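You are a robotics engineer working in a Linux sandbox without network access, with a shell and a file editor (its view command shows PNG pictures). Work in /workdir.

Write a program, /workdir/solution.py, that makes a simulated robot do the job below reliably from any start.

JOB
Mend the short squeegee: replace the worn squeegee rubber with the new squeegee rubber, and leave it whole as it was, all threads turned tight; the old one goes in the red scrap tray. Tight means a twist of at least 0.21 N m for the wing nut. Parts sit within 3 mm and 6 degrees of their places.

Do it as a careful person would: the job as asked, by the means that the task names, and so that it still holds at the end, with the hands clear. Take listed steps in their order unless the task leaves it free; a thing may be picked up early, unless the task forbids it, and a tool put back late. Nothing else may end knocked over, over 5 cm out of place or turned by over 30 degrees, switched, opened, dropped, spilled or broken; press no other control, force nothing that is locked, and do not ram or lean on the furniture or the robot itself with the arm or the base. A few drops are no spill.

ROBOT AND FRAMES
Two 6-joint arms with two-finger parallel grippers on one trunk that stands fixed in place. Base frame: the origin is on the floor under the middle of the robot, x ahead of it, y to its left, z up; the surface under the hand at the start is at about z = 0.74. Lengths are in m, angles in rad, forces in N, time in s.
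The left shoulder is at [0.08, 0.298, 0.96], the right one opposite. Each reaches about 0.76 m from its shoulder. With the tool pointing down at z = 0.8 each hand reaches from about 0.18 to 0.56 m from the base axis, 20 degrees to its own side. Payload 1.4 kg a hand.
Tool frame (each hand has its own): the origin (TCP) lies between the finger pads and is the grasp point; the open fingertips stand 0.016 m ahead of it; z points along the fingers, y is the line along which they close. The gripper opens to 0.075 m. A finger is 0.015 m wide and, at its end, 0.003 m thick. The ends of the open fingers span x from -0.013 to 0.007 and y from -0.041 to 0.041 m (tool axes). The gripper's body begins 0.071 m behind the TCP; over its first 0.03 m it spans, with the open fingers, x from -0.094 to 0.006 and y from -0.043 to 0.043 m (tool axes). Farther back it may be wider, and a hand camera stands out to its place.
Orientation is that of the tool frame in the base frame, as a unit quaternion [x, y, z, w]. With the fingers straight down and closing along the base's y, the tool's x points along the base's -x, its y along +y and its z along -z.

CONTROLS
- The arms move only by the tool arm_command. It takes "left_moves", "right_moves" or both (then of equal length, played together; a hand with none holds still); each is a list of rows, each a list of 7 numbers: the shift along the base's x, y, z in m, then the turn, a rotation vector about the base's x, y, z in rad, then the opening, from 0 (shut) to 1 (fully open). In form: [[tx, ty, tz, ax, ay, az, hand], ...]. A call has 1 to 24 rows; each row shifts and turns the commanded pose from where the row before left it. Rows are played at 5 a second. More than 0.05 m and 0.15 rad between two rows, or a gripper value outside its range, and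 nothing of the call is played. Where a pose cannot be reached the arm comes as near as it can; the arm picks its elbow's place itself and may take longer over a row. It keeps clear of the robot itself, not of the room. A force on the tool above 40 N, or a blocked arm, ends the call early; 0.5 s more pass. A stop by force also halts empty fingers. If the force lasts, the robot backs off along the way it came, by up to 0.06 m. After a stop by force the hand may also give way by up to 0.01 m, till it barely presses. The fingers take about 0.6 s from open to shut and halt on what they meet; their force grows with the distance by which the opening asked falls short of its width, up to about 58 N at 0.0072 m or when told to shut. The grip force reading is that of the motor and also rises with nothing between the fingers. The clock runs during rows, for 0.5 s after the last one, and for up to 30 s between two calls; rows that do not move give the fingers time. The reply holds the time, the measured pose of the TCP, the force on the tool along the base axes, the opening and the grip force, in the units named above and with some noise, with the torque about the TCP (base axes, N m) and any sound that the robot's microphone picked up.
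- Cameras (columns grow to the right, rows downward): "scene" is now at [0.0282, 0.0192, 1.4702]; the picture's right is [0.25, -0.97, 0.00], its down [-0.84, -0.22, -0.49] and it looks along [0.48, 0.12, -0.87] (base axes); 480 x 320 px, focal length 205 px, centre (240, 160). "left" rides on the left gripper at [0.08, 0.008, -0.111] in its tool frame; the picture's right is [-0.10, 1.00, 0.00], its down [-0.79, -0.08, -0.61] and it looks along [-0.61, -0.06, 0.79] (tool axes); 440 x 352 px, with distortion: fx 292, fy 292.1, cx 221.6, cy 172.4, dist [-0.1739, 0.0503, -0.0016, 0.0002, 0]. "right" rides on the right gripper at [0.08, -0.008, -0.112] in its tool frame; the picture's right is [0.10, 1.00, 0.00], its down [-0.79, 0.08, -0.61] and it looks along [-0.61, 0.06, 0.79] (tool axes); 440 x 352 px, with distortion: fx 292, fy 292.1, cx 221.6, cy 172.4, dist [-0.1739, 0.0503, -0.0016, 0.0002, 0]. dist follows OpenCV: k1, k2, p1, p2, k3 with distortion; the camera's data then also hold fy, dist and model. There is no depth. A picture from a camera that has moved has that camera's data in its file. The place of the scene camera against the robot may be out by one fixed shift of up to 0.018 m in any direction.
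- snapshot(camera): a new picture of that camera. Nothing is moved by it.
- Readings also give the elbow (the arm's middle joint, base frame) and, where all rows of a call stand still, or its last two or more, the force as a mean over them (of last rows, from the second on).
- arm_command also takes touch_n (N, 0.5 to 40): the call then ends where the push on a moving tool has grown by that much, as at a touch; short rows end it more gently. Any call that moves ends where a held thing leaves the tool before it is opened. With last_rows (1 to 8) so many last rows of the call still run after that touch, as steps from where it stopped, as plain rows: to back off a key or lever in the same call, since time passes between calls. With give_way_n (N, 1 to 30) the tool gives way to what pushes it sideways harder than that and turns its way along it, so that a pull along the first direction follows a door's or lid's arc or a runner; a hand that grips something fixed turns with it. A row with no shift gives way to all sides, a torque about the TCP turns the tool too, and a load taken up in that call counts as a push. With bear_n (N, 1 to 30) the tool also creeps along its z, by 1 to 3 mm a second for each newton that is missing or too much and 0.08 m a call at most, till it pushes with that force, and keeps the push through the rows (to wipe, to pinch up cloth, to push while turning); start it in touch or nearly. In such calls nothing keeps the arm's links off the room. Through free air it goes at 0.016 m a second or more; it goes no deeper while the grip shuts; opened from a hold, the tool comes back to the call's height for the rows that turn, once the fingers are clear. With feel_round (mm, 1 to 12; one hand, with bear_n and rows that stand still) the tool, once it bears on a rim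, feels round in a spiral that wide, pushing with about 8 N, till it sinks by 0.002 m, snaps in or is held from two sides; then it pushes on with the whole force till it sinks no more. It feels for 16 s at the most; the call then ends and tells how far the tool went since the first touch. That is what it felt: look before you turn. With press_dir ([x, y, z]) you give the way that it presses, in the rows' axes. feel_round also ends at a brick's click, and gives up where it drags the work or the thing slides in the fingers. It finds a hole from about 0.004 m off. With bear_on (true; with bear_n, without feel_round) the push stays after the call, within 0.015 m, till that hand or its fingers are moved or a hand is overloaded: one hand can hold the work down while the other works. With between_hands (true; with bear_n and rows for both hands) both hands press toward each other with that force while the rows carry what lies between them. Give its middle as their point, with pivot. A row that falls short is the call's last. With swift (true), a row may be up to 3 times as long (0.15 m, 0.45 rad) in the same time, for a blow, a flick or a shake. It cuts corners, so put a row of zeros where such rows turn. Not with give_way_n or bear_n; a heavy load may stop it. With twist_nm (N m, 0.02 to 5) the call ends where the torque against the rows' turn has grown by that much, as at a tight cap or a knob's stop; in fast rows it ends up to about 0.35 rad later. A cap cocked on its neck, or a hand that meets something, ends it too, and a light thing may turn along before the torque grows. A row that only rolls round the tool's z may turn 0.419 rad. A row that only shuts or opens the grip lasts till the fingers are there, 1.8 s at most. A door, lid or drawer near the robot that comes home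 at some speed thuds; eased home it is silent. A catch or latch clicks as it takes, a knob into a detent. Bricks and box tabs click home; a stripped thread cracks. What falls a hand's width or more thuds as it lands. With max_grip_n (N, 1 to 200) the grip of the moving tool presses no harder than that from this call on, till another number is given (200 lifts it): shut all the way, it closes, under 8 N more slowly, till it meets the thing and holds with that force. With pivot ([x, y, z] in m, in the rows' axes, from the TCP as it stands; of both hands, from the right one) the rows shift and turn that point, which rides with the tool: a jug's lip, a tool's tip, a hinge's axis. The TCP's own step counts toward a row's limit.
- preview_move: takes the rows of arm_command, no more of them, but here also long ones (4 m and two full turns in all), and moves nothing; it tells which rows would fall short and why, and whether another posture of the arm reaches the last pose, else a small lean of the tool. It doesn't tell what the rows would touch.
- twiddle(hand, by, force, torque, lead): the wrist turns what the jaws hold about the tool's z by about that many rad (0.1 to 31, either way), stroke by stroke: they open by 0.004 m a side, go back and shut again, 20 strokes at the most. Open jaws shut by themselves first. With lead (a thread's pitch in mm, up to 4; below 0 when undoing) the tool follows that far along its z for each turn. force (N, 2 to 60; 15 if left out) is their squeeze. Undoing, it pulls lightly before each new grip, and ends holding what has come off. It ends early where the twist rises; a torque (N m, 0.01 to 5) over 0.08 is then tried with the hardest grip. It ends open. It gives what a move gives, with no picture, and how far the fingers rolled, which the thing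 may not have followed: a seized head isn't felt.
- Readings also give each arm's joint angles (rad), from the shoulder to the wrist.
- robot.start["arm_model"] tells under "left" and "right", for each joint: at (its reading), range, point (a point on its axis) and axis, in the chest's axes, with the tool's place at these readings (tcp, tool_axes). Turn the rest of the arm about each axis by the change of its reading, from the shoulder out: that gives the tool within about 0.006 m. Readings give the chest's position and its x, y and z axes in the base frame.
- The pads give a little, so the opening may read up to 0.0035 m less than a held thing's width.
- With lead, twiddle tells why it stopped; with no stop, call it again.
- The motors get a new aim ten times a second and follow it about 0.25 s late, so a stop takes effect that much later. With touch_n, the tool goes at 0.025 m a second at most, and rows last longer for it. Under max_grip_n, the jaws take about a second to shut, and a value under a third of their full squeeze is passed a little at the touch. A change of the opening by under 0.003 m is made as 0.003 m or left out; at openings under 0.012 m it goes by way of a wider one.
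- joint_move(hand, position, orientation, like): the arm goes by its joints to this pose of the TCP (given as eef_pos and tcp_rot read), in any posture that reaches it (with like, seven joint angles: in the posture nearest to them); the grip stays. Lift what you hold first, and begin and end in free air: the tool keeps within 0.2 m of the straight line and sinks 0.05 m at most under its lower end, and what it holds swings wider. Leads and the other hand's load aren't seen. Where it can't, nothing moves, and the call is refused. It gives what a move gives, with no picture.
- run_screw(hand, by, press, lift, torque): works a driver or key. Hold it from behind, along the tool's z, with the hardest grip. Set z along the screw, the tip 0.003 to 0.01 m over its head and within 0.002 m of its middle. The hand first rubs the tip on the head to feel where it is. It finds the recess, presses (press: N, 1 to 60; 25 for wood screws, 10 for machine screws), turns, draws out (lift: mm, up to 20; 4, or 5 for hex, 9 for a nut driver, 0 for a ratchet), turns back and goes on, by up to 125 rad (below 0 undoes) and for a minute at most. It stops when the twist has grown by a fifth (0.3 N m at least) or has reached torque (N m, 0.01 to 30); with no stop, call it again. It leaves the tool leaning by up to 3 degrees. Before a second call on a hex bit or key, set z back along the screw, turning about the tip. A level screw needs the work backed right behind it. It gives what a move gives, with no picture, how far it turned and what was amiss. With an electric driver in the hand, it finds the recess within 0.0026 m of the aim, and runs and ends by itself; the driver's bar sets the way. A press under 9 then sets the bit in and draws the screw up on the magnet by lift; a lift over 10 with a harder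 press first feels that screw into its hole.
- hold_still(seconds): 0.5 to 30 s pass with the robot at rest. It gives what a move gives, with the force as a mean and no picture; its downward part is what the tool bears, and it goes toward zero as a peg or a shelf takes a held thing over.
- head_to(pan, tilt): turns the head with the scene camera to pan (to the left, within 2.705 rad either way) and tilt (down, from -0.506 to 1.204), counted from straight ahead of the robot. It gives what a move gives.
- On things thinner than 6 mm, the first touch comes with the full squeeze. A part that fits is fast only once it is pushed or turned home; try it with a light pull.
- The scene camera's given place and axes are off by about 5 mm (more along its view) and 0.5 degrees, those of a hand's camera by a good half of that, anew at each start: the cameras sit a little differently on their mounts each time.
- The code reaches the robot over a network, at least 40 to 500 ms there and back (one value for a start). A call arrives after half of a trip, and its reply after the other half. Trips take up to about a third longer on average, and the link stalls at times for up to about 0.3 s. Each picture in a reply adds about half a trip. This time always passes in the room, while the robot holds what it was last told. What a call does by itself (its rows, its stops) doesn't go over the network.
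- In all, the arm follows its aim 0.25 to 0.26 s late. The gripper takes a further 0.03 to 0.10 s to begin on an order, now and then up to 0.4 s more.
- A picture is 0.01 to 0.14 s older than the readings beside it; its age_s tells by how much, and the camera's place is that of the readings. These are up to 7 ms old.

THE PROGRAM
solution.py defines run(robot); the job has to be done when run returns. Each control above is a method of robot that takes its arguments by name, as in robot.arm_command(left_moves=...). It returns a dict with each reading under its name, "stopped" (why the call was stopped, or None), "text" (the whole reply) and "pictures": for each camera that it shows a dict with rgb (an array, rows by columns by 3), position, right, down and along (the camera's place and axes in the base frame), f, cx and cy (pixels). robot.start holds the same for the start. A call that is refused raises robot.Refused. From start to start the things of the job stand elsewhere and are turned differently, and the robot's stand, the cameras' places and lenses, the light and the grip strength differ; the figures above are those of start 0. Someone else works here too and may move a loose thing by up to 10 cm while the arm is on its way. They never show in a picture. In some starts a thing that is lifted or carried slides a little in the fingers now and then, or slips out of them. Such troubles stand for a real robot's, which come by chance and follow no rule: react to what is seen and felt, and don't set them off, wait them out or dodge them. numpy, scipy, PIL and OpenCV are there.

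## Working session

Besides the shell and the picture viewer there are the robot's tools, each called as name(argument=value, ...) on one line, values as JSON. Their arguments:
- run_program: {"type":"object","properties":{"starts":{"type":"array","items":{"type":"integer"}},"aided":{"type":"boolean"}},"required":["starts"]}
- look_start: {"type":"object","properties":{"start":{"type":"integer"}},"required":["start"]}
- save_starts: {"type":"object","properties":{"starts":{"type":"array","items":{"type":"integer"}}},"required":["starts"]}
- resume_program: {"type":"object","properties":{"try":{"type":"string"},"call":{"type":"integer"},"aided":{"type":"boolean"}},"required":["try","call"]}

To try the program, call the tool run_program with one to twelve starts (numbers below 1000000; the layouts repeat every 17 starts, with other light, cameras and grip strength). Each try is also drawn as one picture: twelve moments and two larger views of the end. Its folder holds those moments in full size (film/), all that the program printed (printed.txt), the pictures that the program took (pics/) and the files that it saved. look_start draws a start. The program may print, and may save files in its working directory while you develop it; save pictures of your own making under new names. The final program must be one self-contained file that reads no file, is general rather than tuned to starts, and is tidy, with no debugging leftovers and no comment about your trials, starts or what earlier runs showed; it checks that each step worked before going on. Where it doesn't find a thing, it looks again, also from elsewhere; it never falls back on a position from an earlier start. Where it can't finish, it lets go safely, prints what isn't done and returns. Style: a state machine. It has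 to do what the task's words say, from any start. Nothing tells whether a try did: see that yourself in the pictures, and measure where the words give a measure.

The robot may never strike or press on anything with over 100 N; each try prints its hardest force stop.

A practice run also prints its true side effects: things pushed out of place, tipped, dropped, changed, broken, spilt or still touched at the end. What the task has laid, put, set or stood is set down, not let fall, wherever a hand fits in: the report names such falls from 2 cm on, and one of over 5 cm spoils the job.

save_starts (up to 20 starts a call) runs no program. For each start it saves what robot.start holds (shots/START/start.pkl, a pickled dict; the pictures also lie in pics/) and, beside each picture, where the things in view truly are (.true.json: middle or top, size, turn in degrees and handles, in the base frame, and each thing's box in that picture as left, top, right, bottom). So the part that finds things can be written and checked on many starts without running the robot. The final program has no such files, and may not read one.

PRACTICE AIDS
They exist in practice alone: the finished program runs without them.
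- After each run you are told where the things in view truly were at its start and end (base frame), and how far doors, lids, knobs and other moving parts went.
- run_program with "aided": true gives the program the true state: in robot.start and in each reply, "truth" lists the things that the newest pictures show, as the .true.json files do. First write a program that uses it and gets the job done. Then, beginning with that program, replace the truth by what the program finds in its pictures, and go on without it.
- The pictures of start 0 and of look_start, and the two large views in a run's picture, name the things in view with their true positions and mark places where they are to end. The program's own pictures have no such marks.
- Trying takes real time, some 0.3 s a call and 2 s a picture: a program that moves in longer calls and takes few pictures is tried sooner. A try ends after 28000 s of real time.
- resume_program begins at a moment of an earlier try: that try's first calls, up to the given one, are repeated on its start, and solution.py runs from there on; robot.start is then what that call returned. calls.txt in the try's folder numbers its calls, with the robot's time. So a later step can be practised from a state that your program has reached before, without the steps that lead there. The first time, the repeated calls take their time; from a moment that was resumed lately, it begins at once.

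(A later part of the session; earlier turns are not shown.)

View /workdir/runs/070_start90/film.png

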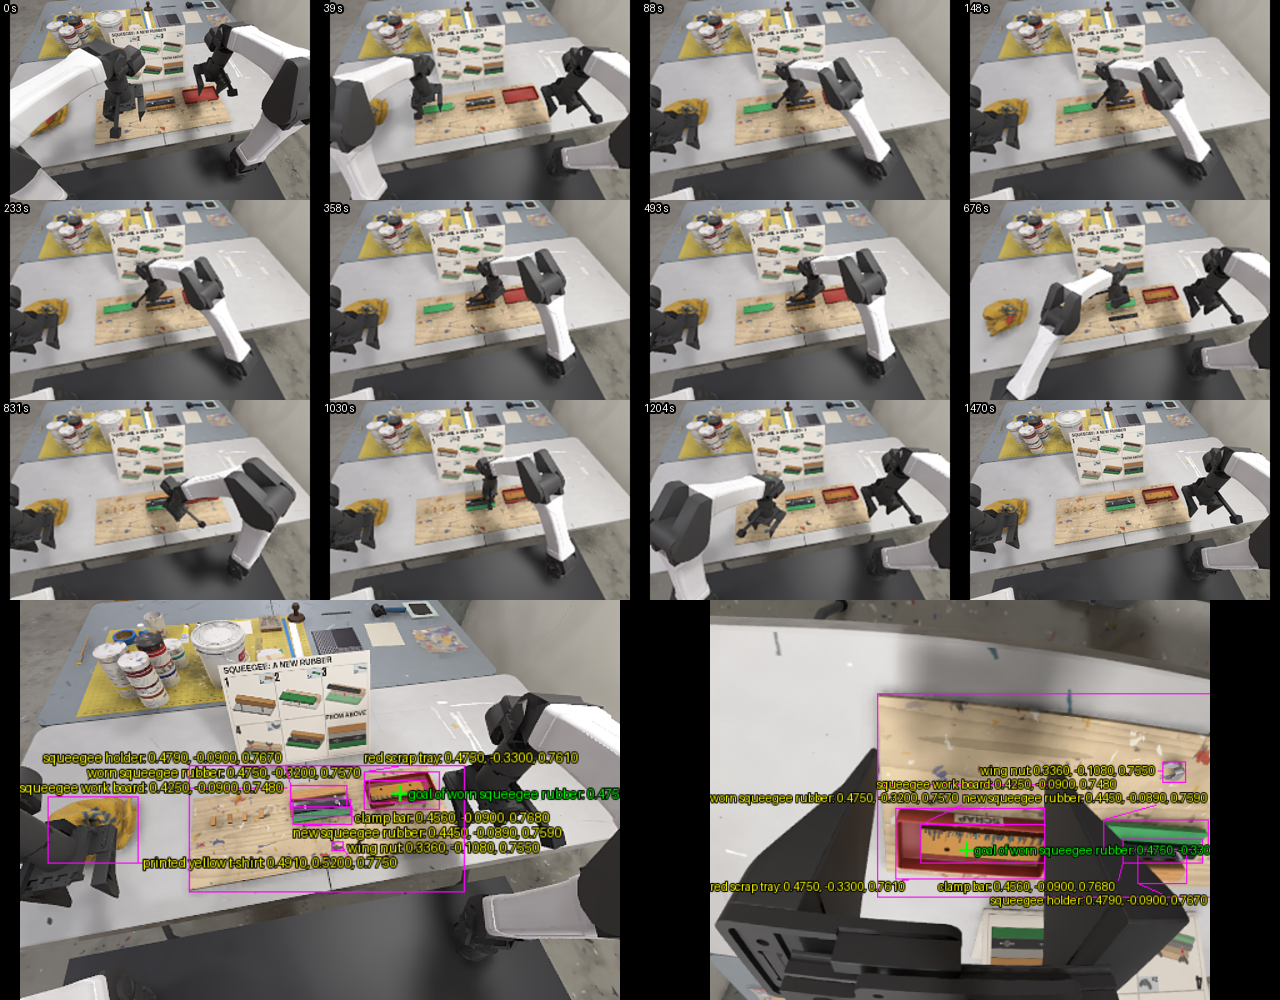

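```bash
cd /workdir; cat src/g_job.py
```

```text
# ---------------------------------------------------------------- handling

class Handling(Cell):
    """Finding, taking, carrying and setting down parts, and turning nuts."""
    FEELERS = np.array([(0, 0), (0, 0), (0, 0), (0, 1), (0, -1), (1, 0), (-1, 0), (0, 2), (0, -2)]) * 0.001

    def __init__(self, robot):
        super().__init__(robot)
        self.holder = Holder()
        self.bar = Slab("clamp bar", "dark", BAR_HALF, 0.0, RUBBER_TOP)
        self.old = Slab("worn rubber", "orange", RUBBER_HALF, RUBBER_HOLE_X, PLATE_TOP)
        self.new = Slab("new rubber", "green", RUBBER_HALF, RUBBER_HOLE_X)
        self.tray = Tray()
        self.nuts = [Nut(1), Nut(-1)]
        self.nuts[0].twin, self.nuts[1].twin = self.nuts[::-1]
        self.failed_grips, self.pushes = Counter(), Counter()

    # -- finding

    def find(self, part, holding=None):
        """Looks for a part from more and more places round where it was last seen. Returns the picture that shows it."""
        grid = [np.array([x, y]) for x in (-0.17, -0.08, 0.02) for y in np.arange(-0.3, 0.31, 0.1)]
        for place in [part.T[:2, 3]] + sorted(grid, key=lambda p: np.linalg.norm(p - part.T[:2, 3]))[:12]:
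            if holding:
                hand, pose = holding, np.r_[place, holding.pose[2:]]
            else:
                hand = min(self.hands, key=lambda h: np.linalg.norm(place - h.shoulder()[:2]) + 0.04 * h.parked)
                lean = LEAN if place[0] > BOARD_FRONT else -LEAN
                pose = np.r_[min(place[0], 0.05), place[1], 0.1, hand.bearing(place), lean]
            with suppress(OutOfReach):
                self.travel(hand, self.within_reach(hand, pose), None if holding else FULL_OPEN)
            view = self.look_past_load(hand)
            if part.spot([view], 0.14 + np.linalg.norm(place - part.T[:2, 3])):
                return view
        raise Trouble(f"the {part.name} was not found")

    def find_again(self, part):
        """Finds a lost part. A slab is looked at along its length as well, which tells its height and how it leans."""
        view = self.find(part)
        grip = self.plan(part, part.T, part.T) if isinstance(part, Slab) else None
        if grip:
            self.travel(grip.hand, self.within_reach(grip.hand, grip.pose(part.T, 0.075 - part.T[2, 3])), FULL_OPEN)
            part.lost = True
            part.spot([view, self.look(grip.hand)], 0.04)
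            part.lost = False

    def look_past_load(self, hand):
        view = self.look(hand)
        if hand.load:
            hand.load.follow(view)
            view.hidden = view.hidden | hand.load.cover(view)
        return view

    def room(self, part, T, share=1.0):
        """The gap between the nearest other thing and the open fingers round the part at T, over that share of its length."""
        def spine(thing, F, span=1.0):
            if isinstance(thing, Nut):
                return F[None, :2, 3]
            return apply(F @ thing.middle, np.outer(np.linspace(-span, span, 17), thing.half * (0, 1, 0)))[:, :2]

        others = [(spine(p, p.T), p.opening / 2) for p in (self.bar, self.old, self.new, self.tray, *self.nuts) if p is not part]
        others += [(spine(self.bar, frame((x, 0, 0))), 0.025) for x in (-RUBBER_HOLE_X, HANDLE_X)]
        own = spine(part, T, share)[:, None]
        return min(np.linalg.norm(own - points, axis=-1).min() - half for points, half in others) - part.opening / 2

    def free_places(self, part):
        """Frames on the bare board before the squeegee, clear of the other parts, the handiest first.

        Nuts go where the long parts need not pass over them: to the outer row or, where that is too near the robot,
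        to the end of the inner row that is away from the tray."""
        if isinstance(part, Nut):
            wish = OUTER_ROW, 0.06 * part.end
            if apply(inv(self.hands[0].work), (*wish, 0))[0] < NEAREST_PLACE:
                wish = INNER_ROW, -0.18 * np.sign(self.tray.T[1, 3]) + 0.03 * part.end
            places = [frame((x, y, 0)) for x in (OUTER_ROW, INNER_ROW) for y in np.arange(-0.21, 0.22, 0.03)]
        else:
            wish = INNER_ROW, 0.0
            places = [frame((x - part.middle[0, 3], y, 0)) for x in (INNER_ROW, OUTER_ROW) for y in np.arange(-0.24, 0.25, 0.04)]
        return sorted((T for T in places if self.room(part, T) > 0.008), key=lambda T: np.linalg.norm(T[:2, 3] - wish))

    # -- taking

    def holding(self, part):
        return next((hand for hand in self.hands if hand.load is part), None)

    def goal_for(self, grip, part, goal):
        """A nut may face any way at its goal: it is turned to suit the wrist."""
        if isinstance(part, Nut):
            return flat_frame(*goal[:3, 3], grip.hand.bearing(goal[:3, 3]) - grip.angle)
        return goal

    def plan(self, part, T, goal):
        """The best grip for bringing the part from T to goal, or None."""
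        def ease(grip):
            ends = (T, self.goal_for(grip, part, goal))
            poses = [grip.pose(F, up) for F in ends for up in (0, max(0.0, CARRY_HEIGHT - F[2, 3]))]
            return min(0.14, *(grip.hand.margin(p) for p in poses))

        def cost(grip):
            return grip.cost + 0.015 * grip.hand.parked + 0.04 * self.failed_grips[part, grip.kind]

        grips = [(grip, ease(grip)) for hand in self.hands for grip in part.grips(hand)]
        return max((g for g in grips if g[1] > 0), key=lambda g: g[1] - cost(g[0]), default=(None,))[0]

    def close_in(self, grip, part):
        """Brings the open fingers round the part, looking on the way. Tells whether the part stayed where it was.

        Close up, the fingers' shadows may hide a slab's edges; it then counts as lying where it was last seen."""
        hand, tolerance = grip.hand, np.array([0.002, 0.002, 0.0014])
        self.travel(hand, grip.pose(part.T, part.height + 0.018), part.opening)
        earlier = []
        for k, above in enumerate([part.height + 0.003] + [0] * 9):
            before, view = part.T, self.look(hand)
            part.lost = not part.spot(earlier + [view]) and (k == 0 or isinstance(part, Nut))
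            moved = apart(level(part.T), level(before)) > 0.008
            if moved and isinstance(part, Slab):
                part.T, part.lost = before, True
            if moved or part.lost:
                return False
            if k == 0:
                self.flatten(part, 10 * DEG)
            if k < 2 and isinstance(part, Nut):
                earlier = [view]
            pose = grip.pose(part.T, above)
            off = gap(hand.frame_of(pose), view.tool)
            landed = hand.force[2] > HARD_PUSH
            if k > 1 and (abs(off[:3]) < tolerance * (1 + (k - 2) / 8) + (0, 0, 0.0016 * landed)).all():
                return True
            if k and landed and hand.miss()[2] < -0.003:
                self.keep_place(hand)
                self.flatten(part, 6 * DEG)
                self.draw_clear(part)
                return False
            if np.linalg.norm(hand.force) > 2 * HARD_PUSH:
                self.keep_place(hand)
                break
            self.check(hand, hand.correct(pose, np.array([0.7, 0.7, 0.8]) / max(1, k / 4)))
        raise Trouble(f"the fingers did not get round the {part.name}")

    def flatten(self, part, angle):
        """Pushes a loose slab flat where it leans by more than the angle. The step then begins anew."""
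        loose = isinstance(part, Slab) and np.linalg.norm((part.T @ part.middle - part.middle)[:2, 3]) > 0.005
        if loose and abs(part.roll()) > angle and self.pushes[part] < 3 and self.push_flat(part):
            self.pushes[part] += 1
            raise Trouble(f"the {part.name} did not lie flat and had to be pushed")

    def push_flat(self, part):
        """Pushes a slab from behind its upper edge, so that it slides off what it leans on or tips to its freer side.

        The fingertips pass over the tray's rim. Tells whether there was an edge to push."""
        grip, flat, side = self.plan(part, part.T, part.T), level(part.T @ part.middle), np.sign(part.roll())
        cos, sin = np.cos(part.roll()), abs(np.sin(part.roll()))
        on_edge = cos * part.width < sin * part.height
        if on_edge:
            side = max((-1, 1), key=lambda s: self.room(part, flat @ frame((-s * part.width / 2, 0, 0)) @ inv(part.middle)))
        edge, top = part.half[::2] @ (cos, sin), flat[2, 3] + part.half[::2] @ (sin, cos)
        height = top - (0.006 if on_edge else 0.0035)
        if self.tray.near(flat, 0.05):
            height = max(height, self.tray.height + 0.0045)
        if grip is None or height > top:
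            return False
        behind, beyond = (np.r_[apply(flat, (side * x, 0, 0))[:2], height, grip.pose(part.T)[3:]]
                          for x in (edge + 0.009, edge - 0.025))
        hand, part.lost = grip.hand, True
        self.travel(hand, behind + (0, 0, 0.02, 0, 0), 0.002)
        self.look(hand)
        self.check(hand, hand.correct(behind + (0, 0, 0.012, 0, 0)))
        self.lower(hand, behind)
        self.look(hand)
        self.check(hand, hand.correct(behind))
        self.check(hand, hand.move(beyond, pace=0.003, rest=1))
        return True

    def draw_clear(self, part):
        """Makes room for the fingers: they hook behind one end of a slab and draw it past what it lies against."""
        def merit(option):
            hook, T = option
            front = T @ part.middle @ frame((0, -np.sign(hook.point[1]) * part.half[1], 0))
            sound = (front[0, 3] > BOARD_FRONT + 0.02 and not self.tray.near(front, part.half[0] - 0.003)
                     and min(hook.hand.margin(hook.pose(F)) for F in (part.T, T)) > 0)
            return min(self.room(part, T, 0.35), 0.004) - 0.02 * apart(T, part.T) if sound else -1.0

        if isinstance(part, Nut) or part.corners(part.T)[:, 2].min() > 0.003:
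            raise Trouble(f"something bars the fingers' way to the {part.name}")
        options = [(part.hook(hand, side), part.T @ frame((0, side * far, 0)))
                   for hand in self.hands for side in (-1, 1) for far in np.arange(0.04, 0.19, 0.02)]
        hook, T = max(options, key=merit)
        if merit((hook, T)) == -1.0:
            raise Trouble(f"the {part.name} cannot be drawn clear")
        hand = hook.hand
        self.travel(hand, hook.pose(part.T, 0.025), 0.008)
        self.look(hand)
        if self.lower(hand, hook.pose(part.T)) < 0.003:
            self.check(hand, hand.move(hook.pose(T), pace=0.005, rest=1))
            self.check(hand, hand.move(hook.pose(T) + 0.008 * np.r_[unit(part.T[:3, 3] - T[:3, 3]), 0, 0], rest=1))
            part.T = T
        part.lost = True

    def pick(self, part, goal):
        """Takes the part with a hand that can bring it to goal, and lifts it. Returns that hand."""
        if self.holding(part):
            return self.holding(part)
        for _ in range(5):
            if part.lost:
                self.find_again(part)
            self.flatten(part, 25 * DEG)
            grip = self.plan(part, part.T, goal)
            if grip is None:
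                self.hand_over(part, goal)
            elif self.take(grip, part):
                self.rise(grip.hand, CARRY_HEIGHT + GRIP_HEIGHT)
                return grip.hand
        raise Trouble(f"the {part.name} could not be taken")

    def take(self, grip, part):
        """Grips the part, unless it has moved meanwhile. Tells whether it did."""
        hand = grip.hand
        try:
            if not self.close_in(grip, part):
                return False
            self.check(hand, hand.jaws(0, max_grip_n=FULL_GRIP))
            if not hand.spans(part):
                raise Trouble(f"the grip missed the {part.name}")
        except Trouble:
            self.failed_grips[part, grip.kind] += 1
            part.lost = True
            raise
        part.take(self.look(hand))
        hand.load, self.pushes[part] = part, 0
        self.keep_place(hand)
        return True

    def keep_place(self, hand):
        """Makes the place where the tool has come to rest its commanded one, with no push to either side."""
        hand.pose = np.r_[hand.where()[:3, 3], hand.pose[3:]]
        hand.trim = np.r_[-hand.unread[:3], hand.trim[3:]]

    def hand_over(self, part, goal):
        """Brings a part to a place from which the other hand can take it on to goal."""
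        for place in self.free_places(part):
            if self.plan(part, part.T, place) and self.plan(part, place, goal):
                return self.set_down(self.pick(part, place), place)
        part.lost = True
        raise Trouble(f"the {part.name} is out of reach")

    # -- placing

    def pose_for(self, hand, goal, z=None):
        """The hand's pose that puts its load at goal, or over it at the height z."""
        part = hand.load
        goal = flat_frame(*goal[:2, 3], goal[2, 3] if z is None else z, yaw_of(goal))
        if isinstance(part, Nut):
            goal = flat_frame(*goal[:3, 3], hand.bearing(goal[:3, 3]) - yaw_of(inv(part.held)))
        return pose_of(goal @ inv(part.held), hand.bearing(goal[:3, 3]))

    def let_go(self, hand):
        part, hand.load = hand.load, None
        part.T = level(hand.where() @ part.held)
        self.keep_place(hand)
        self.check(hand, hand.jaws(hand.width + 0.011))
        self.check(hand, hand.move(hand.shifted(z=0.012), pace=0.003, rest=1))
        return part

    def set_down(self, hand, goal):
        """Carries the load to goal, lowers it until it rests, and lets go."""
        part = hand.load
        self.travel(hand, self.pose_for(hand, goal, goal[2, 3] + 0.025))
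        known = part.follow(self.look(hand)) and hand.spans(part)
        self.check(hand, hand.correct(self.pose_for(hand, goal, goal[2, 3] + 0.012)))
        self.check(hand, hand.correct(self.pose_for(hand, goal, goal[2, 3] + (0.005 if known else 0.011))))
        self.lower(hand, self.pose_for(hand, goal, goal[2, 3] - 0.0015))
        self.let_go(hand)
        part.T = flat_frame(*part.T[:2, 3], goal[2, 3], yaw_of(part.T))
        if not part.spot([self.look(hand)]):
            part.lost = True

    def set_aside(self, part):
        hand = self.holding(part)
        for place in self.free_places(part):
            if hand.margin(self.pose_for(hand, place)) > 0.02 if hand else part.lost or self.plan(part, part.T, place):
                return self.set_down(self.pick(part, place), place)
        raise Trouble(f"there is no free place for the {part.name}")

    def measure_studs(self, hand, end, foot):
        """Finds the stud at that end, or both for 0, from across and from along the squeegee.

        Where a fallen part hides them, they count as standing where they were last seen."""
        for height in (0.07, 0.085):
            views = []
            for yaw in (0, -hand.sign * np.pi / 2):
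                self.travel(hand, self.within_reach(hand, (0, end * STUD_Y, height, yaw, LEAN)), FULL_OPEN)
                views.append(self.look(hand))
< truncated lines 293-374 >
...   return max(self.hands, key=ease)

    def nut_pose(self, hand, nut, angle, above=0.0):
        """The hand's pose at the nut on its stud, turned by angle from the middle of the wrist's range."""
        x, y, z = nut.T[:3, 3]
        return np.array([x, y, max(z + 0.004, BAR_TOP + 0.0055) + above, hand.bearing(nut.T[:3, 3]) + angle, LEAN])

    def gauge(self, hand, nut):
        """Measures how high a nut sits on its stud and how its wings stand, from two sides.

        Returns the wrist's own friction in turning clockwise from the one to the other."""
        self.travel_short(hand, self.nut_pose(hand, nut, np.pi / 3, 0.018))
        views, drag = [self.look(hand)], []
        for angle in (0, -np.pi / 6, -np.pi / 3):
            self.check(hand, hand.move(self.nut_pose(hand, nut, angle, 0.018), rest=2))
            drag.append(hand.twisting())
        views.append(self.look(hand))
        T = flat_frame(*self.holder.stud(nut.end)[:2, 3], (BAR_TOP + THREAD_START) / 2, yaw_of(nut.T))
        T, fit = nut.match(views, T, 0.003, np.pi / 2, 0.004)
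        if fit < 0.22:
            raise Trouble("the wing nut was not seen on its stud")
        nut.T = T
        nut.wound = T[2, 3] if T[2, 3] < THREAD_START - 0.0007 else max(nut.wound, min(T[2, 3], THREAD_START))
        return np.mean(drag)

    def travel_short(self, hand, pose):
        """Goes to a pose above a nut, directly where the hand is at that nut already."""
        if hand.parked or np.linalg.norm(hand.pose[:2] - pose[:2]) > 0.012:
            return self.travel(hand, pose, SWING_OPEN)
        self.ease_open(hand, SWING_OPEN)
        self.check(hand, hand.move(np.r_[pose[:3], hand.pose[3:]], pace=0.006))
        self.check(hand, hand.move(pose, spin=0.3, rest=1))

    def ease_open(self, hand, opening):
        """Takes the push and most of the twist off whatever the fingers grip, and opens them."""
        self.keep_place(hand)
        self.check(hand, hand.move(hand.shifted(z=-0.001, yaw=0.6 * gap(hand.read, hand.aim)[5])))
        self.check(hand, hand.jaws(opening, max_grip_n=FULL_GRIP))

    def strokes(self, hand, nut, sense, count):
        """Grips a nut by its hub count times over, and yields each time the angle by which the wrist can turn it.

        The sense is 1 for undoing and -1 for doing up. The hand bears down, and grips hard only where the nut may be
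        tight, so that the squeegee stays flat in its cleats."""
        begin = np.clip(wrap(sense * (yaw_of(nut.T) - hand.bearing(nut.T[:3, 3])) + 0.2, np.pi) - 0.2, -np.pi / 2, np.pi / 2)
        self.check(hand, hand.move(self.nut_pose(hand, nut, sense * begin, 0.018), spin=0.3))
        self.check(hand, hand.move(self.nut_pose(hand, nut, sense * begin, 0.008), pace=0.004, rest=1))
        self.look(hand)
        self.check(hand, hand.correct(self.nut_pose(hand, nut, sense * begin)))
        trim = hand.trim
        for k in range(count):
            pose = self.nut_pose(hand, nut, sense * begin)
            if k:
                self.ease_open(hand, SWING_OPEN)
                above = self.nut_pose(hand, nut, sense * begin, 0.005 - trim[2])
                way = np.r_[above[:3], hand.pose[3:]], above, pose
                self.check(hand, hand.move(*way, trim=trim, pace=0.004, spin=0.35, rest=2))
            self.settle(hand, pose)
            trim = hand.trim
            self.check(hand, hand.jaws(0, max_grip_n=FULL_GRIP if nut.T[2, 3] < BAR_TOP + PITCH else LIGHT_GRIP))
            if not hand.spans(nut):
                raise Trouble("the grip missed the hub of the wing nut")
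            self.keep_place(hand)
            self.check(hand, hand.move(hand.shifted(z=-BEAR_DOWN)))
            yield np.pi / 2 - begin
            begin = -np.pi / 2

    def settle(self, hand, pose):
        """Corrects the hand's place until it is close enough to pose for a grip."""
        for k in range(9):
            off = abs(hand.miss()[:3]) / (0.0018, 0.0018, 0.0013)
            if off.max() < 1 + k / 10:
                return
            if off.max() > 7:
                break
            self.check(hand, hand.correct(pose, np.array([0.7, 0.7, 0.8]) / (1 + k / 6)))
        raise Trouble("the hand did not come to rest at the wing nut")

    def swing(self, hand, nut, angle, **options):
        """Turns the gripped nut about its stud, and follows its thread. Returns why it ended early, or None."""
        arm, climb, start = hand.where()[:3, 3] - nut.T[:3, 3], angle * PITCH / (2 * np.pi), hand.pose
        poses = [start + np.r_[(turn((0, 0, s * angle)) - np.eye(3)) @ arm + (0, 0, s * climb), s * angle, 0]
                 for s in np.linspace(0, 1, int(abs(angle) / 0.7) + 2)[1:]]
        why = hand.move(*poses, **options)
        nut.wound = (nut.wound if angle > 0 else nut.T[2, 3]) + (hand.pose[3] - start[3]) * PITCH / (2 * np.pi)
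        nut.T = flat_frame(*nut.T[:2, 3], np.clip(nut.wound, BAR_TOP, THREAD_START), hand.pose[3])
        return why

    def undo(self, hand, nut, height):
        """Undoes a nut by half turns until it is wound up to that height."""
        nut.snug = False
        for angle in self.strokes(hand, nut, 1, 20):
            self.check(hand, self.swing(hand, nut, angle, spin=0.33, rest=1))
            if nut.wound > height:
                break

    def run_down(self, hand, nut, count):
        """Does a nut up briskly by half turns. Tells whether it ran freely."""
        return not any(self.swing(hand, nut, -angle, spin=0.3, rest=1, twist_nm=TIGHT * 0.8)
                       for angle in self.strokes(hand, nut, -1, count))

    def tighten(self, hand, nut, drag):
        """Does a nut up in steps that grow shorter as the twist rises. Tells whether it became tight.

        A nut that keeps turning under load is left for a fresh grip, which tells its twist more truly."""
        spare, loaded = TIGHT / 4, 0.0
        for left in self.strokes(hand, nut, -1, 5):
            while left > 1e-6:
                step = min(left, 5 * DEG if nut.snug else np.clip(0.9 * spare / NUT_STIFFNESS + 2 * DEG, 4 * DEG, 35 * DEG))
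                self.check(hand, self.swing(hand, nut, -step, rest=2))
                torque = hand.twisting() - drag
                left, spare = left - step, min(TIGHT - torque, spare + 0.12)
                loaded = loaded + step if torque > TIGHT / 3 else 0.0
                if spare < 0 or loaded > 70 * DEG:
                    print(f"the wing nut holds a twist of {torque:.2f} N m")
                    nut.snug = True
                    return spare < 0
        return False

    def make_tight(self, nut):
        """Turns a nut on its stud until it is down and holds the twist."""
        hand = self.turning_hand(nut)
        drag = self.gauge(hand, nut)
        for _ in range(7):
            free = 0 if nut.snug else int((min(nut.T[2, 3], THREAD_START) - BAR_TOP - 0.0007) / PITCH * 2)
            stiff = not self.run_down(hand, nut, free) if free > 1 else self.tighten(hand, nut, drag)
            drag = self.gauge(hand, nut)
            down = nut.T[2, 3] < BAR_TOP + 0.0012
            nut.snug = nut.snug and down
            if stiff and not down:
                self.undo(hand, nut, nut.wound + 2 * PITCH)
                raise Trouble("the wing nut binds before it is down")
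            if stiff and free <= 1:
                return
        raise Trouble("the wing nut does not become tight")


# ---------------------------------------------------------------- the job

class Job(Handling):
    """The state machine. Each state does one step, checks it, and names the next state."""
    STEPS = {"survey_bench": "find the squeegee and the parts", "unscrew_nut": "unscrew the wing nuts",
             "remove_nut": "take the wing nuts off", "remove_bar": "take the clamp bar off",
             "scrap_old": "put the worn rubber in the scrap tray", "fit_new": "fit the new rubber",
             "fit_bar": "put the clamp bar back", "fit_nut": "put the wing nuts back",
             "tighten_nut": "tighten the wing nuts", "try_nuts": "check that both wing nuts are tight",
             "inspect": "check the mended squeegee"}
    TRIES = 8

    def __init__(self, robot):
        super().__init__(robot)
        self.state, self.nut = "survey_bench", self.nuts[0]
        self.mended = False
        self.tries = Counter()
        # A picture that cannot be evaluated fails its step like any other trouble.
        self.setbacks = (Trouble, robot.Refused, ValueError, IndexError, cv2.error)

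    def run(self):
        while self.state in self.STEPS and self.tries[self.state, self.nut.end] < self.TRIES:
            self.step()
        self.finish()

    def step(self):
        self.tries[self.state, self.nut.end] += 1
        print(f"step: {self.STEPS[self.state]}")
        try:
            self.state = getattr(self, self.state)()
        except self.setbacks as trouble:
            print(f"failed: {trouble}")
            for hand in self.hands:
                self.attempt(self.free_hand, hand)

    def attempt(self, action, hand):
        try:
            action(hand)
        except self.setbacks as trouble:
            print(f"the {hand.side} hand: {trouble}")

    def free_hand(self, hand):
        """Frees a hand that has no load from whatever it grips, and takes it up."""
        if not hand.load and hand.opening < 0.01:
            self.ease_open(hand, min(FULL_OPEN, max(hand.width + 0.012, 0.03)))
        self.rise(hand, CARRY_HEIGHT + GRIP_HEIGHT)

    def unload_here(self, hand):
        """Lowers the load until it rests on whatever is under it, and lets go."""
        self.lower(hand, np.r_[hand.pose[:2], BENCH_TOP, hand.pose[3:]])
        self.let_go(hand)

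    def finish(self):
        """Leaves the hands empty and clear, and tells how far the job has got."""
        for hand in self.hands:
            for unload in (lambda h: self.set_aside(h.load), self.unload_here):
                if hand.load:
                    self.attempt(unload, hand)
            if not hand.parked:
                self.attempt(self.park, hand)
        if self.state == "done":
            print("done: the new rubber is clamped, both wing nuts are tight, and the worn rubber is in the scrap tray")
        else:
            print("not done: " + "; ".join(self.STEPS[name] for name in self.steps_left()))

    def steps_left(self):
        names = list(self.STEPS)
        if self.mended:
            return list(dict.fromkeys([self.state, "inspect"]))
        other_nut_waits = (self.state, self.nut) in (("remove_nut", self.nuts[0]), ("tighten_nut", self.nuts[1]))
        return names[names.index(self.state) - other_nut_waits:]

    # -- states

    def survey_bench(self):
        for hand in self.hands:
            hand.forget()
            if self.board.views and not hand.parked:
                self.park(hand)
        self.board = Board()
        self.find_squeegee_from_afar()
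        self.survey()
        for part in (self.new, self.tray):
            part.lost = True
            if not part.spot(self.board.views, 0.36):
                self.find(part)
        return "unscrew_nut"

    def unscrew_nut(self):
        nut = self.nut
        hand = self.turning_hand(nut)
        for _ in range(5):
            self.gauge(hand, nut)
            if nut.wound > THREAD_CLEARED:
                return "remove_nut"
            self.undo(hand, nut, THREAD_CLEARED)
        raise Trouble("the wing nut does not come free")

    def remove_nut(self):
        self.set_aside(self.nut)
        if self.nut is self.nuts[0]:
            self.nut = self.nuts[1]
            return "unscrew_nut"
        return "remove_bar"

    def remove_bar(self):
        self.set_aside(self.bar)
        return "scrap_old"

    def place_in_tray(self):
        T = self.tray.T @ frame((-self.old.middle[0, 3], 0, TRAY_FLOOR))
        return min((T, self.old.turned(T)), key=lambda F: abs(wrap(yaw_of(F) - yaw_of(self.old.T))))

    def old_is_in_tray(self):
        self.find(self.tray)
        self.find_again(self.old)
        return self.tray.holds(self.old)

    def scrap_old(self):
        if self.holding(self.old) or not self.old.lost or not self.old_is_in_tray():
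            self.lay_in_tray()
        return "inspect" if self.mended else "fit_new"

    def lay_in_tray(self):
        hand = self.pick(self.old, self.place_in_tray())
        for k in range(5):
            before, views = self.tray.T, []
            for shift in ((-0.07, 0.04, 0) if k else -0.08 * unit(before[:3, 3]), (0, 0, 0)):
                self.travel(hand, self.within_reach(hand, self.pose_for(hand, frame(shift) @ self.place_in_tray(), CARRY_HEIGHT)))
                views.append(self.look_past_load(hand))
            if not self.tray.spot(views):
                self.find(self.tray, hand)
            elif apart(self.tray.T, before) < 0.01:
                break
        else:
            raise Trouble("the scrap tray was not made out")
        if hand.margin(self.pose_for(hand, self.place_in_tray())) < 0:
            self.set_aside(self.old)
            raise Trouble("the scrap tray is out of reach with this grip")
        self.set_down(hand, self.place_in_tray())
        if not self.tray.holds(self.old):
            self.old.lost = True
            raise Trouble("the worn rubber does not lie in the scrap tray")

    def fit_slab(self, part, seat):
        """Puts a slab on its seat. A rubber overhangs the holder, and may tip a little until the bar lies on it."""
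        hand = self.put_on_studs(part, 0, seat)
        for _ in range(6):
            seen = part.spot([self.look(hand)], 0.03)
            off = gap(part.T, self.holder.stud(0, seat))
            if not seen or abs(off[:2]).max() > 0.005:
                break
            if (abs(off[2:5]) < (0.004, 3 * DEG, 9 * DEG)).all():
                return
            self.press_down(hand, part, seat)
        raise Trouble(f"the {part.name} does not lie on its seat")

    def fit_new(self):
        self.fit_slab(self.new, PLATE_TOP)
        return "fit_bar"

    def fit_bar(self):
        self.fit_slab(self.bar, RUBBER_TOP)
        self.nut = self.nuts[1]
        return "fit_nut"

    def fit_nut(self):
        self.put_on_studs(self.nut, self.nut.end, THREAD_START)
        return "tighten_nut"

    def tighten_nut(self):
        self.make_tight(self.nut)
        if self.nut is self.nuts[1]:
            self.nut = self.nuts[0]
            return "fit_nut"
        return "try_nuts"

    def try_nuts(self):
        for nut in self.nuts[::-1]:
            self.make_tight(nut)
        return "inspect"

    def inspect(self):
        self.mended = True
        for part in (self.bar, self.tray, self.old):
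            self.find(part)
        if apart(self.bar.T, self.holder.stud(0, RUBBER_TOP)) > 0.008:
            raise Trouble("the squeegee is not where it was")
        return "done" if self.tray.holds(self.old) else "scrap_old"


def run(robot):
    Job(robot).run()
```

```bash
cd /workdir; sed -n 290,378p src/g_job.py; cat src/f_parts.py
```

```text
            for yaw in (0, -hand.sign * np.pi / 2):
                self.travel(hand, self.within_reach(hand, (0, end * STUD_Y, height, yaw, LEAN)), FULL_OPEN)
                views.append(self.look(hand))
            if all(view.sure for view in views) and self.holder.spot(views, (end,) if end else (-1, 1), foot):
                return
        if not self.holder.seen:
            raise Trouble("the studs were not made out")

    def enter_studs(self, hand, end):
        """Brings the holes of the load onto the tops of the studs; where it lands on them, it tries again a little aside."""
        part = hand.load
        for feeler in self.FEELERS:
            goal = self.holder.stud(end) @ frame((*feeler, 0))
            self.rise(hand, CARRY_HEIGHT + GRIP_HEIGHT)
            self.check(hand, hand.move(self.pose_for(hand, goal, STUD_TOP + 0.016), pace=0.004))
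            self.check(hand, hand.move(self.pose_for(hand, goal, STUD_TOP + 0.011), pace=0.004, rest=2))
            for z in (0.008, 0.0045, 0.0015, -0.003):
                if not part.follow(self.look(hand)) and z > 0.004 or not hand.spans(part):
                    return False
                if hand.force[2] > HARD_PUSH:
                    break
                self.check(hand, hand.correct(self.pose_for(hand, goal, STUD_TOP + z), (0.8, 0.8, 0.8)))
            if self.lower(hand, self.pose_for(hand, goal, STUD_TOP - 0.005)) < 0.003:
                hand.pose[:2] -= feeler
                return True
        return False

    def slide_home(self, hand, end, seat):
        """Lowers the load down the studs; while it catches on their collars, it is eased up and lowered a little aside.

        Returns how far above its seat it stays."""
        part = hand.load
        for k in range(8):
            aside = 0.0005 * np.sqrt(k) * np.array([np.cos(2.4 * k), np.sin(2.4 * k), 0])
            goal = self.holder.stud(end) @ flat_frame(*aside, 0.5 * DEG * np.sin(k))
            pose = self.pose_for(hand, goal, seat - 0.0015)
            if k:
                self.keep_place(hand)
                self.check(hand, hand.move(hand.shifted(z=0.005), rest=1))
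                self.check(hand, hand.correct(np.r_[pose[:2], hand.pose[2], pose[3:]], (0.8, 0.8, 0)))
            self.lower(hand, pose)
            part.follow(self.look(hand))
            short = apply(part.T, part.holes)[:, 2].max() - seat
            if short < 0.004:
                break
        return short

    def put_on_studs(self, part, end, seat):
        """Lowers a part over the stud at that end, or over both for 0, until it rests at the height seat."""
        if not self.holding(part):
            grip = self.plan(part, part.T, self.holder.stud(end, seat))
            self.measure_studs(grip.hand if grip else min(self.hands, key=lambda h: h.parked), end, min(seat, BAR_TOP))
        hand = self.pick(part, self.holder.stud(end, seat))
        if not end:
            self.travel(hand, self.pose_for(hand, self.holder.stud(0) @ frame((-0.04, 0, 0)), CARRY_HEIGHT))
            part.follow(self.look(hand))
        self.travel(hand, self.pose_for(hand, self.holder.stud(end), CARRY_HEIGHT))
        if not self.enter_studs(hand, end):
            self.set_aside(part)
            raise Trouble(f"the {part.name} did not go onto the studs and was set down")
        if self.slide_home(hand, end, seat) > 0.012:
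            raise Trouble(f"the {part.name} sticks on the studs")
        self.let_go(hand)
        part.T = flat_frame(*self.holder.stud(end)[:2, 3], seat, yaw_of(part.T))
        return hand

    def press_down(self, hand, part, seat):
        """Presses a slab that hangs on the studs down with the fingertips, nearer to the stud at which it is higher."""
        heights, lookout = apply(part.T, part.holes)[:, 2], np.r_[hand.pose[:2], STUD_TOP, hand.pose[3:]]
        point = apply(self.holder.T, (0.002, np.clip(5 * (heights[1] - heights[0]), -0.015, 0.015), heights.max() + part.height))
        self.travel(hand, np.r_[point + (0, 0, 0.015), hand.pose[3:]], 0.004)
        self.look(hand)
        self.check(hand, hand.correct(np.r_[point + (0, 0, 0.006), hand.pose[3:]]))
        self.lower(hand, np.r_[point[:2], seat + part.height - 0.002, hand.pose[3:]])
        self.travel(hand, lookout, part.opening)

    # -- turning nuts

    def turning_hand(self, nut):
        def ease(hand):
            p = self.holder.stud(nut.end, THREAD_START)[:3, 3]
            margins = [hand.margin(np.r_[p, hand.bearing(p) + a, LEAN]) for a in (-np.pi / 2, 0, np.pi / 2)]
            return min(0.14, *margins) - 0.015 * hand.parked

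        return max(self.hands, key=ease)

    def nut_pose(self, hand, nut, angle, above=0.0):
        """The hand's pose at the nut on its stud, turned by angle from the middle of the wrist's range."""
        x, y, z = nut.T[:3, 3]
# ---------------------------------------------------------------- the parts

def surface(x, y):
    """The height of the bench, the board or the assembled squeegee at these places."""
    squeegee, board = abs(y) < BAR_HALF[1], (BOARD_FRONT < x) & (x < BOARD_BACK) & (abs(y) < BOARD_END)
    return np.select([squeegee & (abs(x) < BAR_HALF[0]), squeegee & (abs(x + RUBBER_HOLE_X) < RUBBER_HALF[0]),
                      squeegee & (0 < x) & (x < HANDLE_X), board], [BAR_TOP, RUBBER_TOP, PLATE_TOP, 0.0], BENCH_TOP)


class Grip:
    """How a hand holds a part: at which point of it, how turned against it, and how leaning."""

    def __init__(self, hand, point, angle, lean, cost):
        self.hand, self.point, self.angle, self.lean, self.cost = hand, point, angle, lean, cost
        self.kind = hand.side, angle, lean

    def pose(self, T, above=0.0):
        p = apply(T, self.point)
        p[2] = max(p[2], min(surface(*p[:2]), 0.0) + GRIP_HEIGHT) + above
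        return np.r_[p, self.hand.bearing(p) + wrap(yaw_of(T) + self.angle - self.hand.bearing(p)), self.lean]


class Slab:
    """The clamp bar or a rubber. Its frame T lies on its underside, midway between its holes."""
    LYING = np.array([0.004, 0.006, 0.004, 0.06, 0.1, 0.05])
    NUDGED = np.array([0.003, 0.003, 1e-5, 1e-4, 1e-4, 0.03])
    holes = np.array([(0, -STUD_Y, 0), (0, STUD_Y, 0)])

    def __init__(self, name, colour, half, hole_x=0.0, z=0.0):
        self.name, self.colour, self.half = name, colour, half
        self.width, self.height = 2 * half[0], 2 * half[2]
        self.opening = self.width + 0.016
        self.middle = frame((-hole_x, 0, half[2]))
        self.T = frame((0, 0, z))
        self.lost = False
        self.held = None

    def grips(self, hand):
        """Across its width and a little toward the camera, which then sees both ends."""
        ways = (0.018, 10, 0), (0.018, 17, 0.01), (0.03, 17, 0.02), (0.03, 24, 0.03)
        return [Grip(hand, (self.middle[0, 3], side * offset, GRIP_HEIGHT), -side * np.pi / 2, lean * DEG, cost)
                for side in (-1, 1) for offset, lean, cost in ways]

    def hook(self, hand, side):
        """The fingers behind the end from which they can draw it toward that side."""
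        return Grip(hand, (self.middle[0, 3], -side * (self.half[1] + 0.016), GRIP_HEIGHT), -side * np.pi / 2, LEAN, 0)

    def roll(self):
        """The angle by which it leans about its length."""
        return np.arctan2(self.T[2, 0], self.T[2, 2])

    def corners(self, T):
        return apply(T @ self.middle, np.stack(np.meshgrid(*[(-1, 1)] * 3), -1).reshape(-1, 3) * self.half)

    def cover(self, view):
        return view.cover(self.T @ self.middle, -self.half - 0.001, self.half + 0.001)

    def shade(self, view):
        """An image that is high on this part."""
        if self.colour == "dark":
            return darkness(view)
        return 200 * (view.greenness + (view.warmth / 2 if self.colour == "orange" else 0))

    def fit(self, views, T, spread, reaches=(10, 8, 6, 4, 2, 2)):
        """The frame near T at which the outline fits the pictures, and the share of it that was found."""
        shots = [(v, self.shade(v), box_shape(v, self.half), v.hidden) for v in views]
        x, share = fit_outline(shots, lambda y: T @ twist(y) @ self.middle, spread, reaches)
        return T @ twist(x), share

    def seek(self, views, z, reach, swing):
        """The rough frame of the part at the height z, within reach and swing of where it was, and its fit."""
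        pattern, top, fit = slab_pattern(self.colour, self.half), self.T @ self.middle, 0.0
        for far, wide, step, notch in ((reach, swing, 0.002, 3 * DEG), (0.006, 3 * DEG, 0.001, DEG)):
            yaws = yaw_of(top) + np.arange(-wide, wide + 1e-6, notch)
            top, fit = find_pattern(views, z + self.height, top[:2, 3], far, yaws, pattern, step)
        return top @ frame((0, 0, -self.half[2])) @ inv(self.middle), fit

    def turned(self, T):
        return T @ self.middle @ flat_frame(0, 0, 0, np.pi) @ inv(self.middle)

    def rolled(self, T, angle):
        return T @ self.middle @ twist((0, 0, 0, 0, -angle, 0)) @ inv(self.middle)

    def overlap(self, views, T):
        """How well the part's colour fills its outline at T and ends there, from 0 to 1."""
        filled, whole, box, around = 0, 300, T @ self.middle, self.half + (0.004, 0.02, 0)
        for view in views:
            colour = view.colour(self.colour) * (1 - view.hidden)
            inside = view.cover(box, -self.half, self.half) * (1 - view.hidden)
            filled += (colour * inside).sum()
            whole += np.maximum(inside, colour * view.cover(box, -around, around)).sum()
        return filled / whole

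    def judge(self, views, guess, spread, reaches=(20, 14, 10, 6, 4, 2, 2)):
        """The frame that fits best near a guess, and its score. Lying flat scores a little more, and what cannot be 0."""
        T, share = self.fit(views, guess, spread, reaches)
        overlap = self.overlap(views, T)
        on_bench = (T @ self.middle)[0, 3] > BOARD_FRONT - 0.01 and self.corners(T)[:, 2].min() > BENCH_TOP - 0.006
        seen = share > 0.45 and overlap > 0.4 or share > 0.3 and overlap > 0.8
        return T, (share + overlap - min(0.08, np.linalg.norm(T[:2, 2]) / 3)) * (seen and on_bench)

    def spot(self, views, reach=0.14):
        """Finds the part in the pictures. Tells whether it did.

        One picture tells its distance poorly, so it counts as unmoved unless another place fits clearly better."""
        near, fit = self.seek(views, self.T[2, 3], 0.012, 6 * DEG)
        T, score = self.judge(views, self.T, self.LYING, (10, 8, 6, 4, 2, 2))
        unmoved = score and not self.lost and apart(T, self.T) < 0.006
        found = [(T, score + 0.2 * unmoved), self.judge(views, near, self.LYING)]
        if self.lost or max(s for _, s in found) < 1.5 or self.seek(views, self.T[2, 3], reach, np.pi / 2)[1] > fit + 0.1:
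            for z in (0.0, 0.008, 0.016, 0.03):
                rough, fit = self.seek(views, z, reach, np.pi / 2)
                if fit > 0.35:
                    found.append(self.judge(views, rough, self.LYING * 2))
        if self.lost:
            rough, _ = self.seek(views, self.half[0] - self.half[2], reach, np.pi / 2)
            found += [self.judge(views, self.rolled(rough, angle * DEG), self.LYING * 2) for angle in (-45, 45, 90)]
        T, score = max(found, key=lambda f: f[1])
        if not score:
            return False
        T = T if T[2, 2] > 0 else self.rolled(T, np.pi)
        if self.middle[0, 3] and (self.lost or apart(T, self.T) > 0.02):
            T = min((T, self.turned(T)), key=lambda F: self.light_in_holes(views, F))
        self.T, self.lost = T, False
        return True

    def light_in_holes(self, views, T):
        holes = apply(T, self.holes + (0, 0, self.height - 0.001))
        return sum(sample(cv2.erode(v.lightness, disk(2)), v.pixels(holes)[None]).sum() for v in views)

    def take(self, view):
        """Notes how the part sits in the fingers that have just shut on it."""
        floor = min((0.0, 0.008, PLATE_TOP, RUBBER_TOP), key=lambda z: abs(z - self.T[2, 3]))
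        if tilt_of(self.T) < 2 * DEG and abs(floor - self.T[2, 3]) < 0.002:
            self.T, _ = self.fit([view], flat_frame(*self.T[:2, 3], floor, yaw_of(self.T)), self.NUDGED)
        else:
            self.T, _ = self.fit([view], self.T, self.LYING)
        self.held = inv(view.tool) @ self.T

    def edges(self, eye):
        """The edges of its top, of its holes and of the end that faces eye."""
        (x, y, _), m, top = self.half, self.middle[0, 3], self.height
        ends = (-1, top), (1, top), (np.sign(eye[1]), 0)
        return np.vstack([line_edges((m - x, s * y, z), (m + x, s * y, z), 10) for s, z in ends]
                         + [line_edges((m + s * x, -y, top), (m + s * x, y, top), 10) for s in (-1, 1)]
                         + [circle_edges(0, s * STUD_Y, top, 0.0036, 14) for s in (-1, 1)])

    def follow(self, view):
        """Looks how far the part has sunk and swung between the fingers, and allows for it. Tells whether its seat is known."""
        guess, pivot = view.tool @ self.held, inv(self.held)[:3, 3] + (0, 0, 0.002)
        shots = [(view, self.edges(apply(inv(guess), view.eye)) - np.r_[pivot, 0, 0, 0])]
        steps = 1, 0.002, 0.001, 0.02, 1, 1
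        T, fit = match_edges(shots, guess @ frame(pivot), (0, 0, 0.003, 0.25, 0, 0), steps)
        shifted, better = match_edges(shots, guess @ frame(pivot), (0, 0.012, 0.003, 0.25, 0, 0), steps)
        known = fit > max(0.4, better - 0.07)
        if better > 0.4:
            self.held = inv(view.tool) @ (T if known else shifted) @ frame(-pivot)
        self.T = view.tool @ self.held
        return known


class Tray(Slab):
    """The scrap tray. It stands level, and is told by its red silhouette."""

    def __init__(self):
        super().__init__("scrap tray", "red", TRAY_HALF)

    def fit(self, views, T):
        """The frame near T whose box holds all the red, with only red within its rim; and the fit in the worst picture."""
        seen = [(1 - v.hidden) * (1 - v.colour("orange")) for v in views]
        red = [v.colour("red") * s for v, s in zip(views, seen)]
        other = [s - r for s, r in zip(seen, red)]

        def totals(images, F, foot=0.0, margin=0.0):
            x, y = self.half[:2] + margin
            return np.array([image[v.cover(F, (-x, -y, foot), (x, y, self.height)) > 0].sum() for v, image in zip(views, images)])

        moves = np.stack(np.meshgrid(*[(0, 1, -1)] * 3), -1).reshape(-1, 3)
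        for step in (0.016, 0.008, 0.004, 0.002, 0.001):
            for _ in range(12):
                frames = [T @ flat_frame(x, y, 0, 10 * yaw) for x, y, yaw in moves * step]
                gain = np.array([(totals(red, F) - totals(other, F, self.height)).sum() for F in frames])
                best = np.argmax(gain - 3000 * step * abs(moves).sum(1))
                T = frames[best]
                if best == 0:
                    break
        whole = totals(red, T, margin=0.03) + totals(other, T, self.height)
        return T, min((totals(red, T) / np.maximum(whole, 1))[whole > 3000], default=0.0)

    def spot(self, views, reach=0.14):
        T, fit = self.fit(views, self.T)
        if self.lost or fit < 0.8:
            T, fit = self.fit(views, self.seek(views, 0.0, reach, np.pi / 2)[0])
        if fit > 0.75:
            self.T, self.lost = T, False
        return fit > 0.75

    def near(self, T, reach):
        return (abs((inv(self.T) @ T)[:2, 3]) < self.half[:2] + reach).all()

    def holds(self, slab):
        corners = slab.corners(inv(self.T) @ slab.T)
        return not slab.lost and (abs(corners[:, :2]) < self.half[:2]).all() and corners[:, 2].max() < self.height


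class Nut:
    """A wing nut. Its frame T lies under its hub, with x along the wings.

    wound is the height that it would have on its stud if the thread had no end; snug, that it has borne a twist."""
    EDGES = nut_edges()
    name, width, height, opening, holes = "wing nut", 0.0125, 0.019, 0.03, np.zeros((1, 3))

    def __init__(self, end):
        self.end = end
        self.T = flat_frame(0, end * STUD_Y, BAR_TOP, np.pi / 2)
        self.wound = BAR_TOP
        self.lost = self.snug = False
        self.held = self.twin = None

    def grips(self, hand):
        """By the hub, with the wings between the fingers."""
        return [Grip(hand, (0, 0, GRIP_HEIGHT), angle, lean * DEG, cost)
                for angle in (0, np.pi) for lean, cost in ((10, 0), (16, 0.01), (0, 0.015), (-10, 0.03))]

    def cover(self, view):
        return view.cover(self.T, (-0.016, -0.007, 0), (0.016, 0.007, self.height))

    def match(self, views, T, reach, swing, rise=0.0):
        return match_edges([(v, self.EDGES) for v in views], T, (*np.broadcast_to(reach, 2), rise, 0, 0, swing),
                           (0.001, 0.001, 0.001, 1, 1, 0.15))

    def hubs(self, view, reach):
        """The likeliest places of a hub that stands on something, out of line with the studs and the other nut."""
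        steps = np.arange(-reach, reach, 0.001)
        x, y = (a.ravel() for a in np.meshgrid(self.T[0, 3] + steps, self.T[1, 3] + steps))
        P = np.c_[x, y, surface(x, y)]
        free = view.inside(view.pixels(P), 12)
        decoys = [(stud, 0.004) for stud in Slab.holes + (0, 0, STUD_TOP)] + [(apply(self.twin.T, (0, 0, HUB_TOP)), 0.01)]
        for decoy, radius in decoys:
            free &= np.linalg.norm(np.cross(P + (0, 0, HUB_TOP) - decoy, unit(decoy - view.eye)), axis=1) > radius
        frames, fit = np.tile(np.eye(4), (free.sum(), 1, 1)), np.zeros(len(P), np.float32)
        frames[:, :3, 3] = P[free]
        if free.any():
            fit[free] = edge_fit(view, self.EDGES[:44:2], frames)
        peaks = np.flatnonzero((fit == cv2.dilate(fit.reshape(len(steps), -1), disk(5)).ravel()) & (fit > 0.25))
        return P[peaks[np.argsort(-fit[peaks])][:16]]

    def spot(self, views, reach=0.14):
        """Finds the nut in the pictures: where it was, on its stud, or upright somewhere near.

        Just where it was, fainter edges will do, as it looks dark under the gripper."""
        on_stud = flat_frame(0, self.end * STUD_Y, THREAD_START, yaw_of(self.T))
        T, fit = self.match(views, self.T, 0.004, np.pi / 2)
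        unmoved = (abs(gap(T, self.T)) < np.repeat([0.0015, 10 * DEG], 3)).all()
        if self.lost or fit < (0.2 if unmoved else 0.3):
            found = [self.match(views, on_stud, 0.003, np.pi / 2)]
            found += [self.match(views, flat_frame(*p, yaw_of(self.T)), 0.001, np.pi / 2) for p in self.hubs(views[-1], reach)]
            T, fit = max(found, key=lambda f: f[1])
            if fit < 0.36:
                return False
        self.T, self.lost = T, False
        return True

    def seat(self, view, reach, swing=0.0):
        """The nut's frame between the fingers, sought within reach and swing of where it was taken, and its fit."""
        T = view.tool @ self.held
        edges = held_nut_edges(np.sign(apply(inv(T), view.eye)[0]))
        return match_edges([(view, edges)], T, (reach, 0, 0, 0, swing, 0), (reach / 8, 1, 1, 1, 0.05, 1))

    def take(self, view):
        self.held = inv(view.tool) @ self.T
        self.held[1, 3] = 0
        self.T = self.seat(view, 0.0007)[0]
        self.held = inv(view.tool) @ self.T

    def follow(self, view):
        """Tells whether the nut still sits in the fingers as it was taken."""
        self.T = view.tool @ self.held
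        return self.seat(view, 0.0007)[1] > self.seat(view, 0.005, 0.4)[1] - 0.15


class Holder:
    """The squeegee's holder; it has a little play between its cleats."""

    def __init__(self):
        self.T, self.seen = np.eye(4), False

    def stud(self, end, z=0.0):
        return self.T @ frame((0, end * STUD_Y, z))

    def spot(self, views, ends, foot):
        """Finds the studs that show from the height foot up, in pictures from two sides. Tells whether it did."""
        shots = [(v, np.vstack([stud_edges(v.eye - (0, end * STUD_Y, 0), foot) + (0, end * STUD_Y, 0, 0, 0, 0) for end in ends]))
                 for v in views]
        T, fit = match_edges(shots, np.eye(4), (0.003, 0.003, 0, 0, 0, 0.02 * (len(ends) > 1)), (0.0005, 0.0005, 1, 1, 1, 0.01))
        if fit > 0.25:
            self.T, self.seen = T, True
        return fit > 0.25
```

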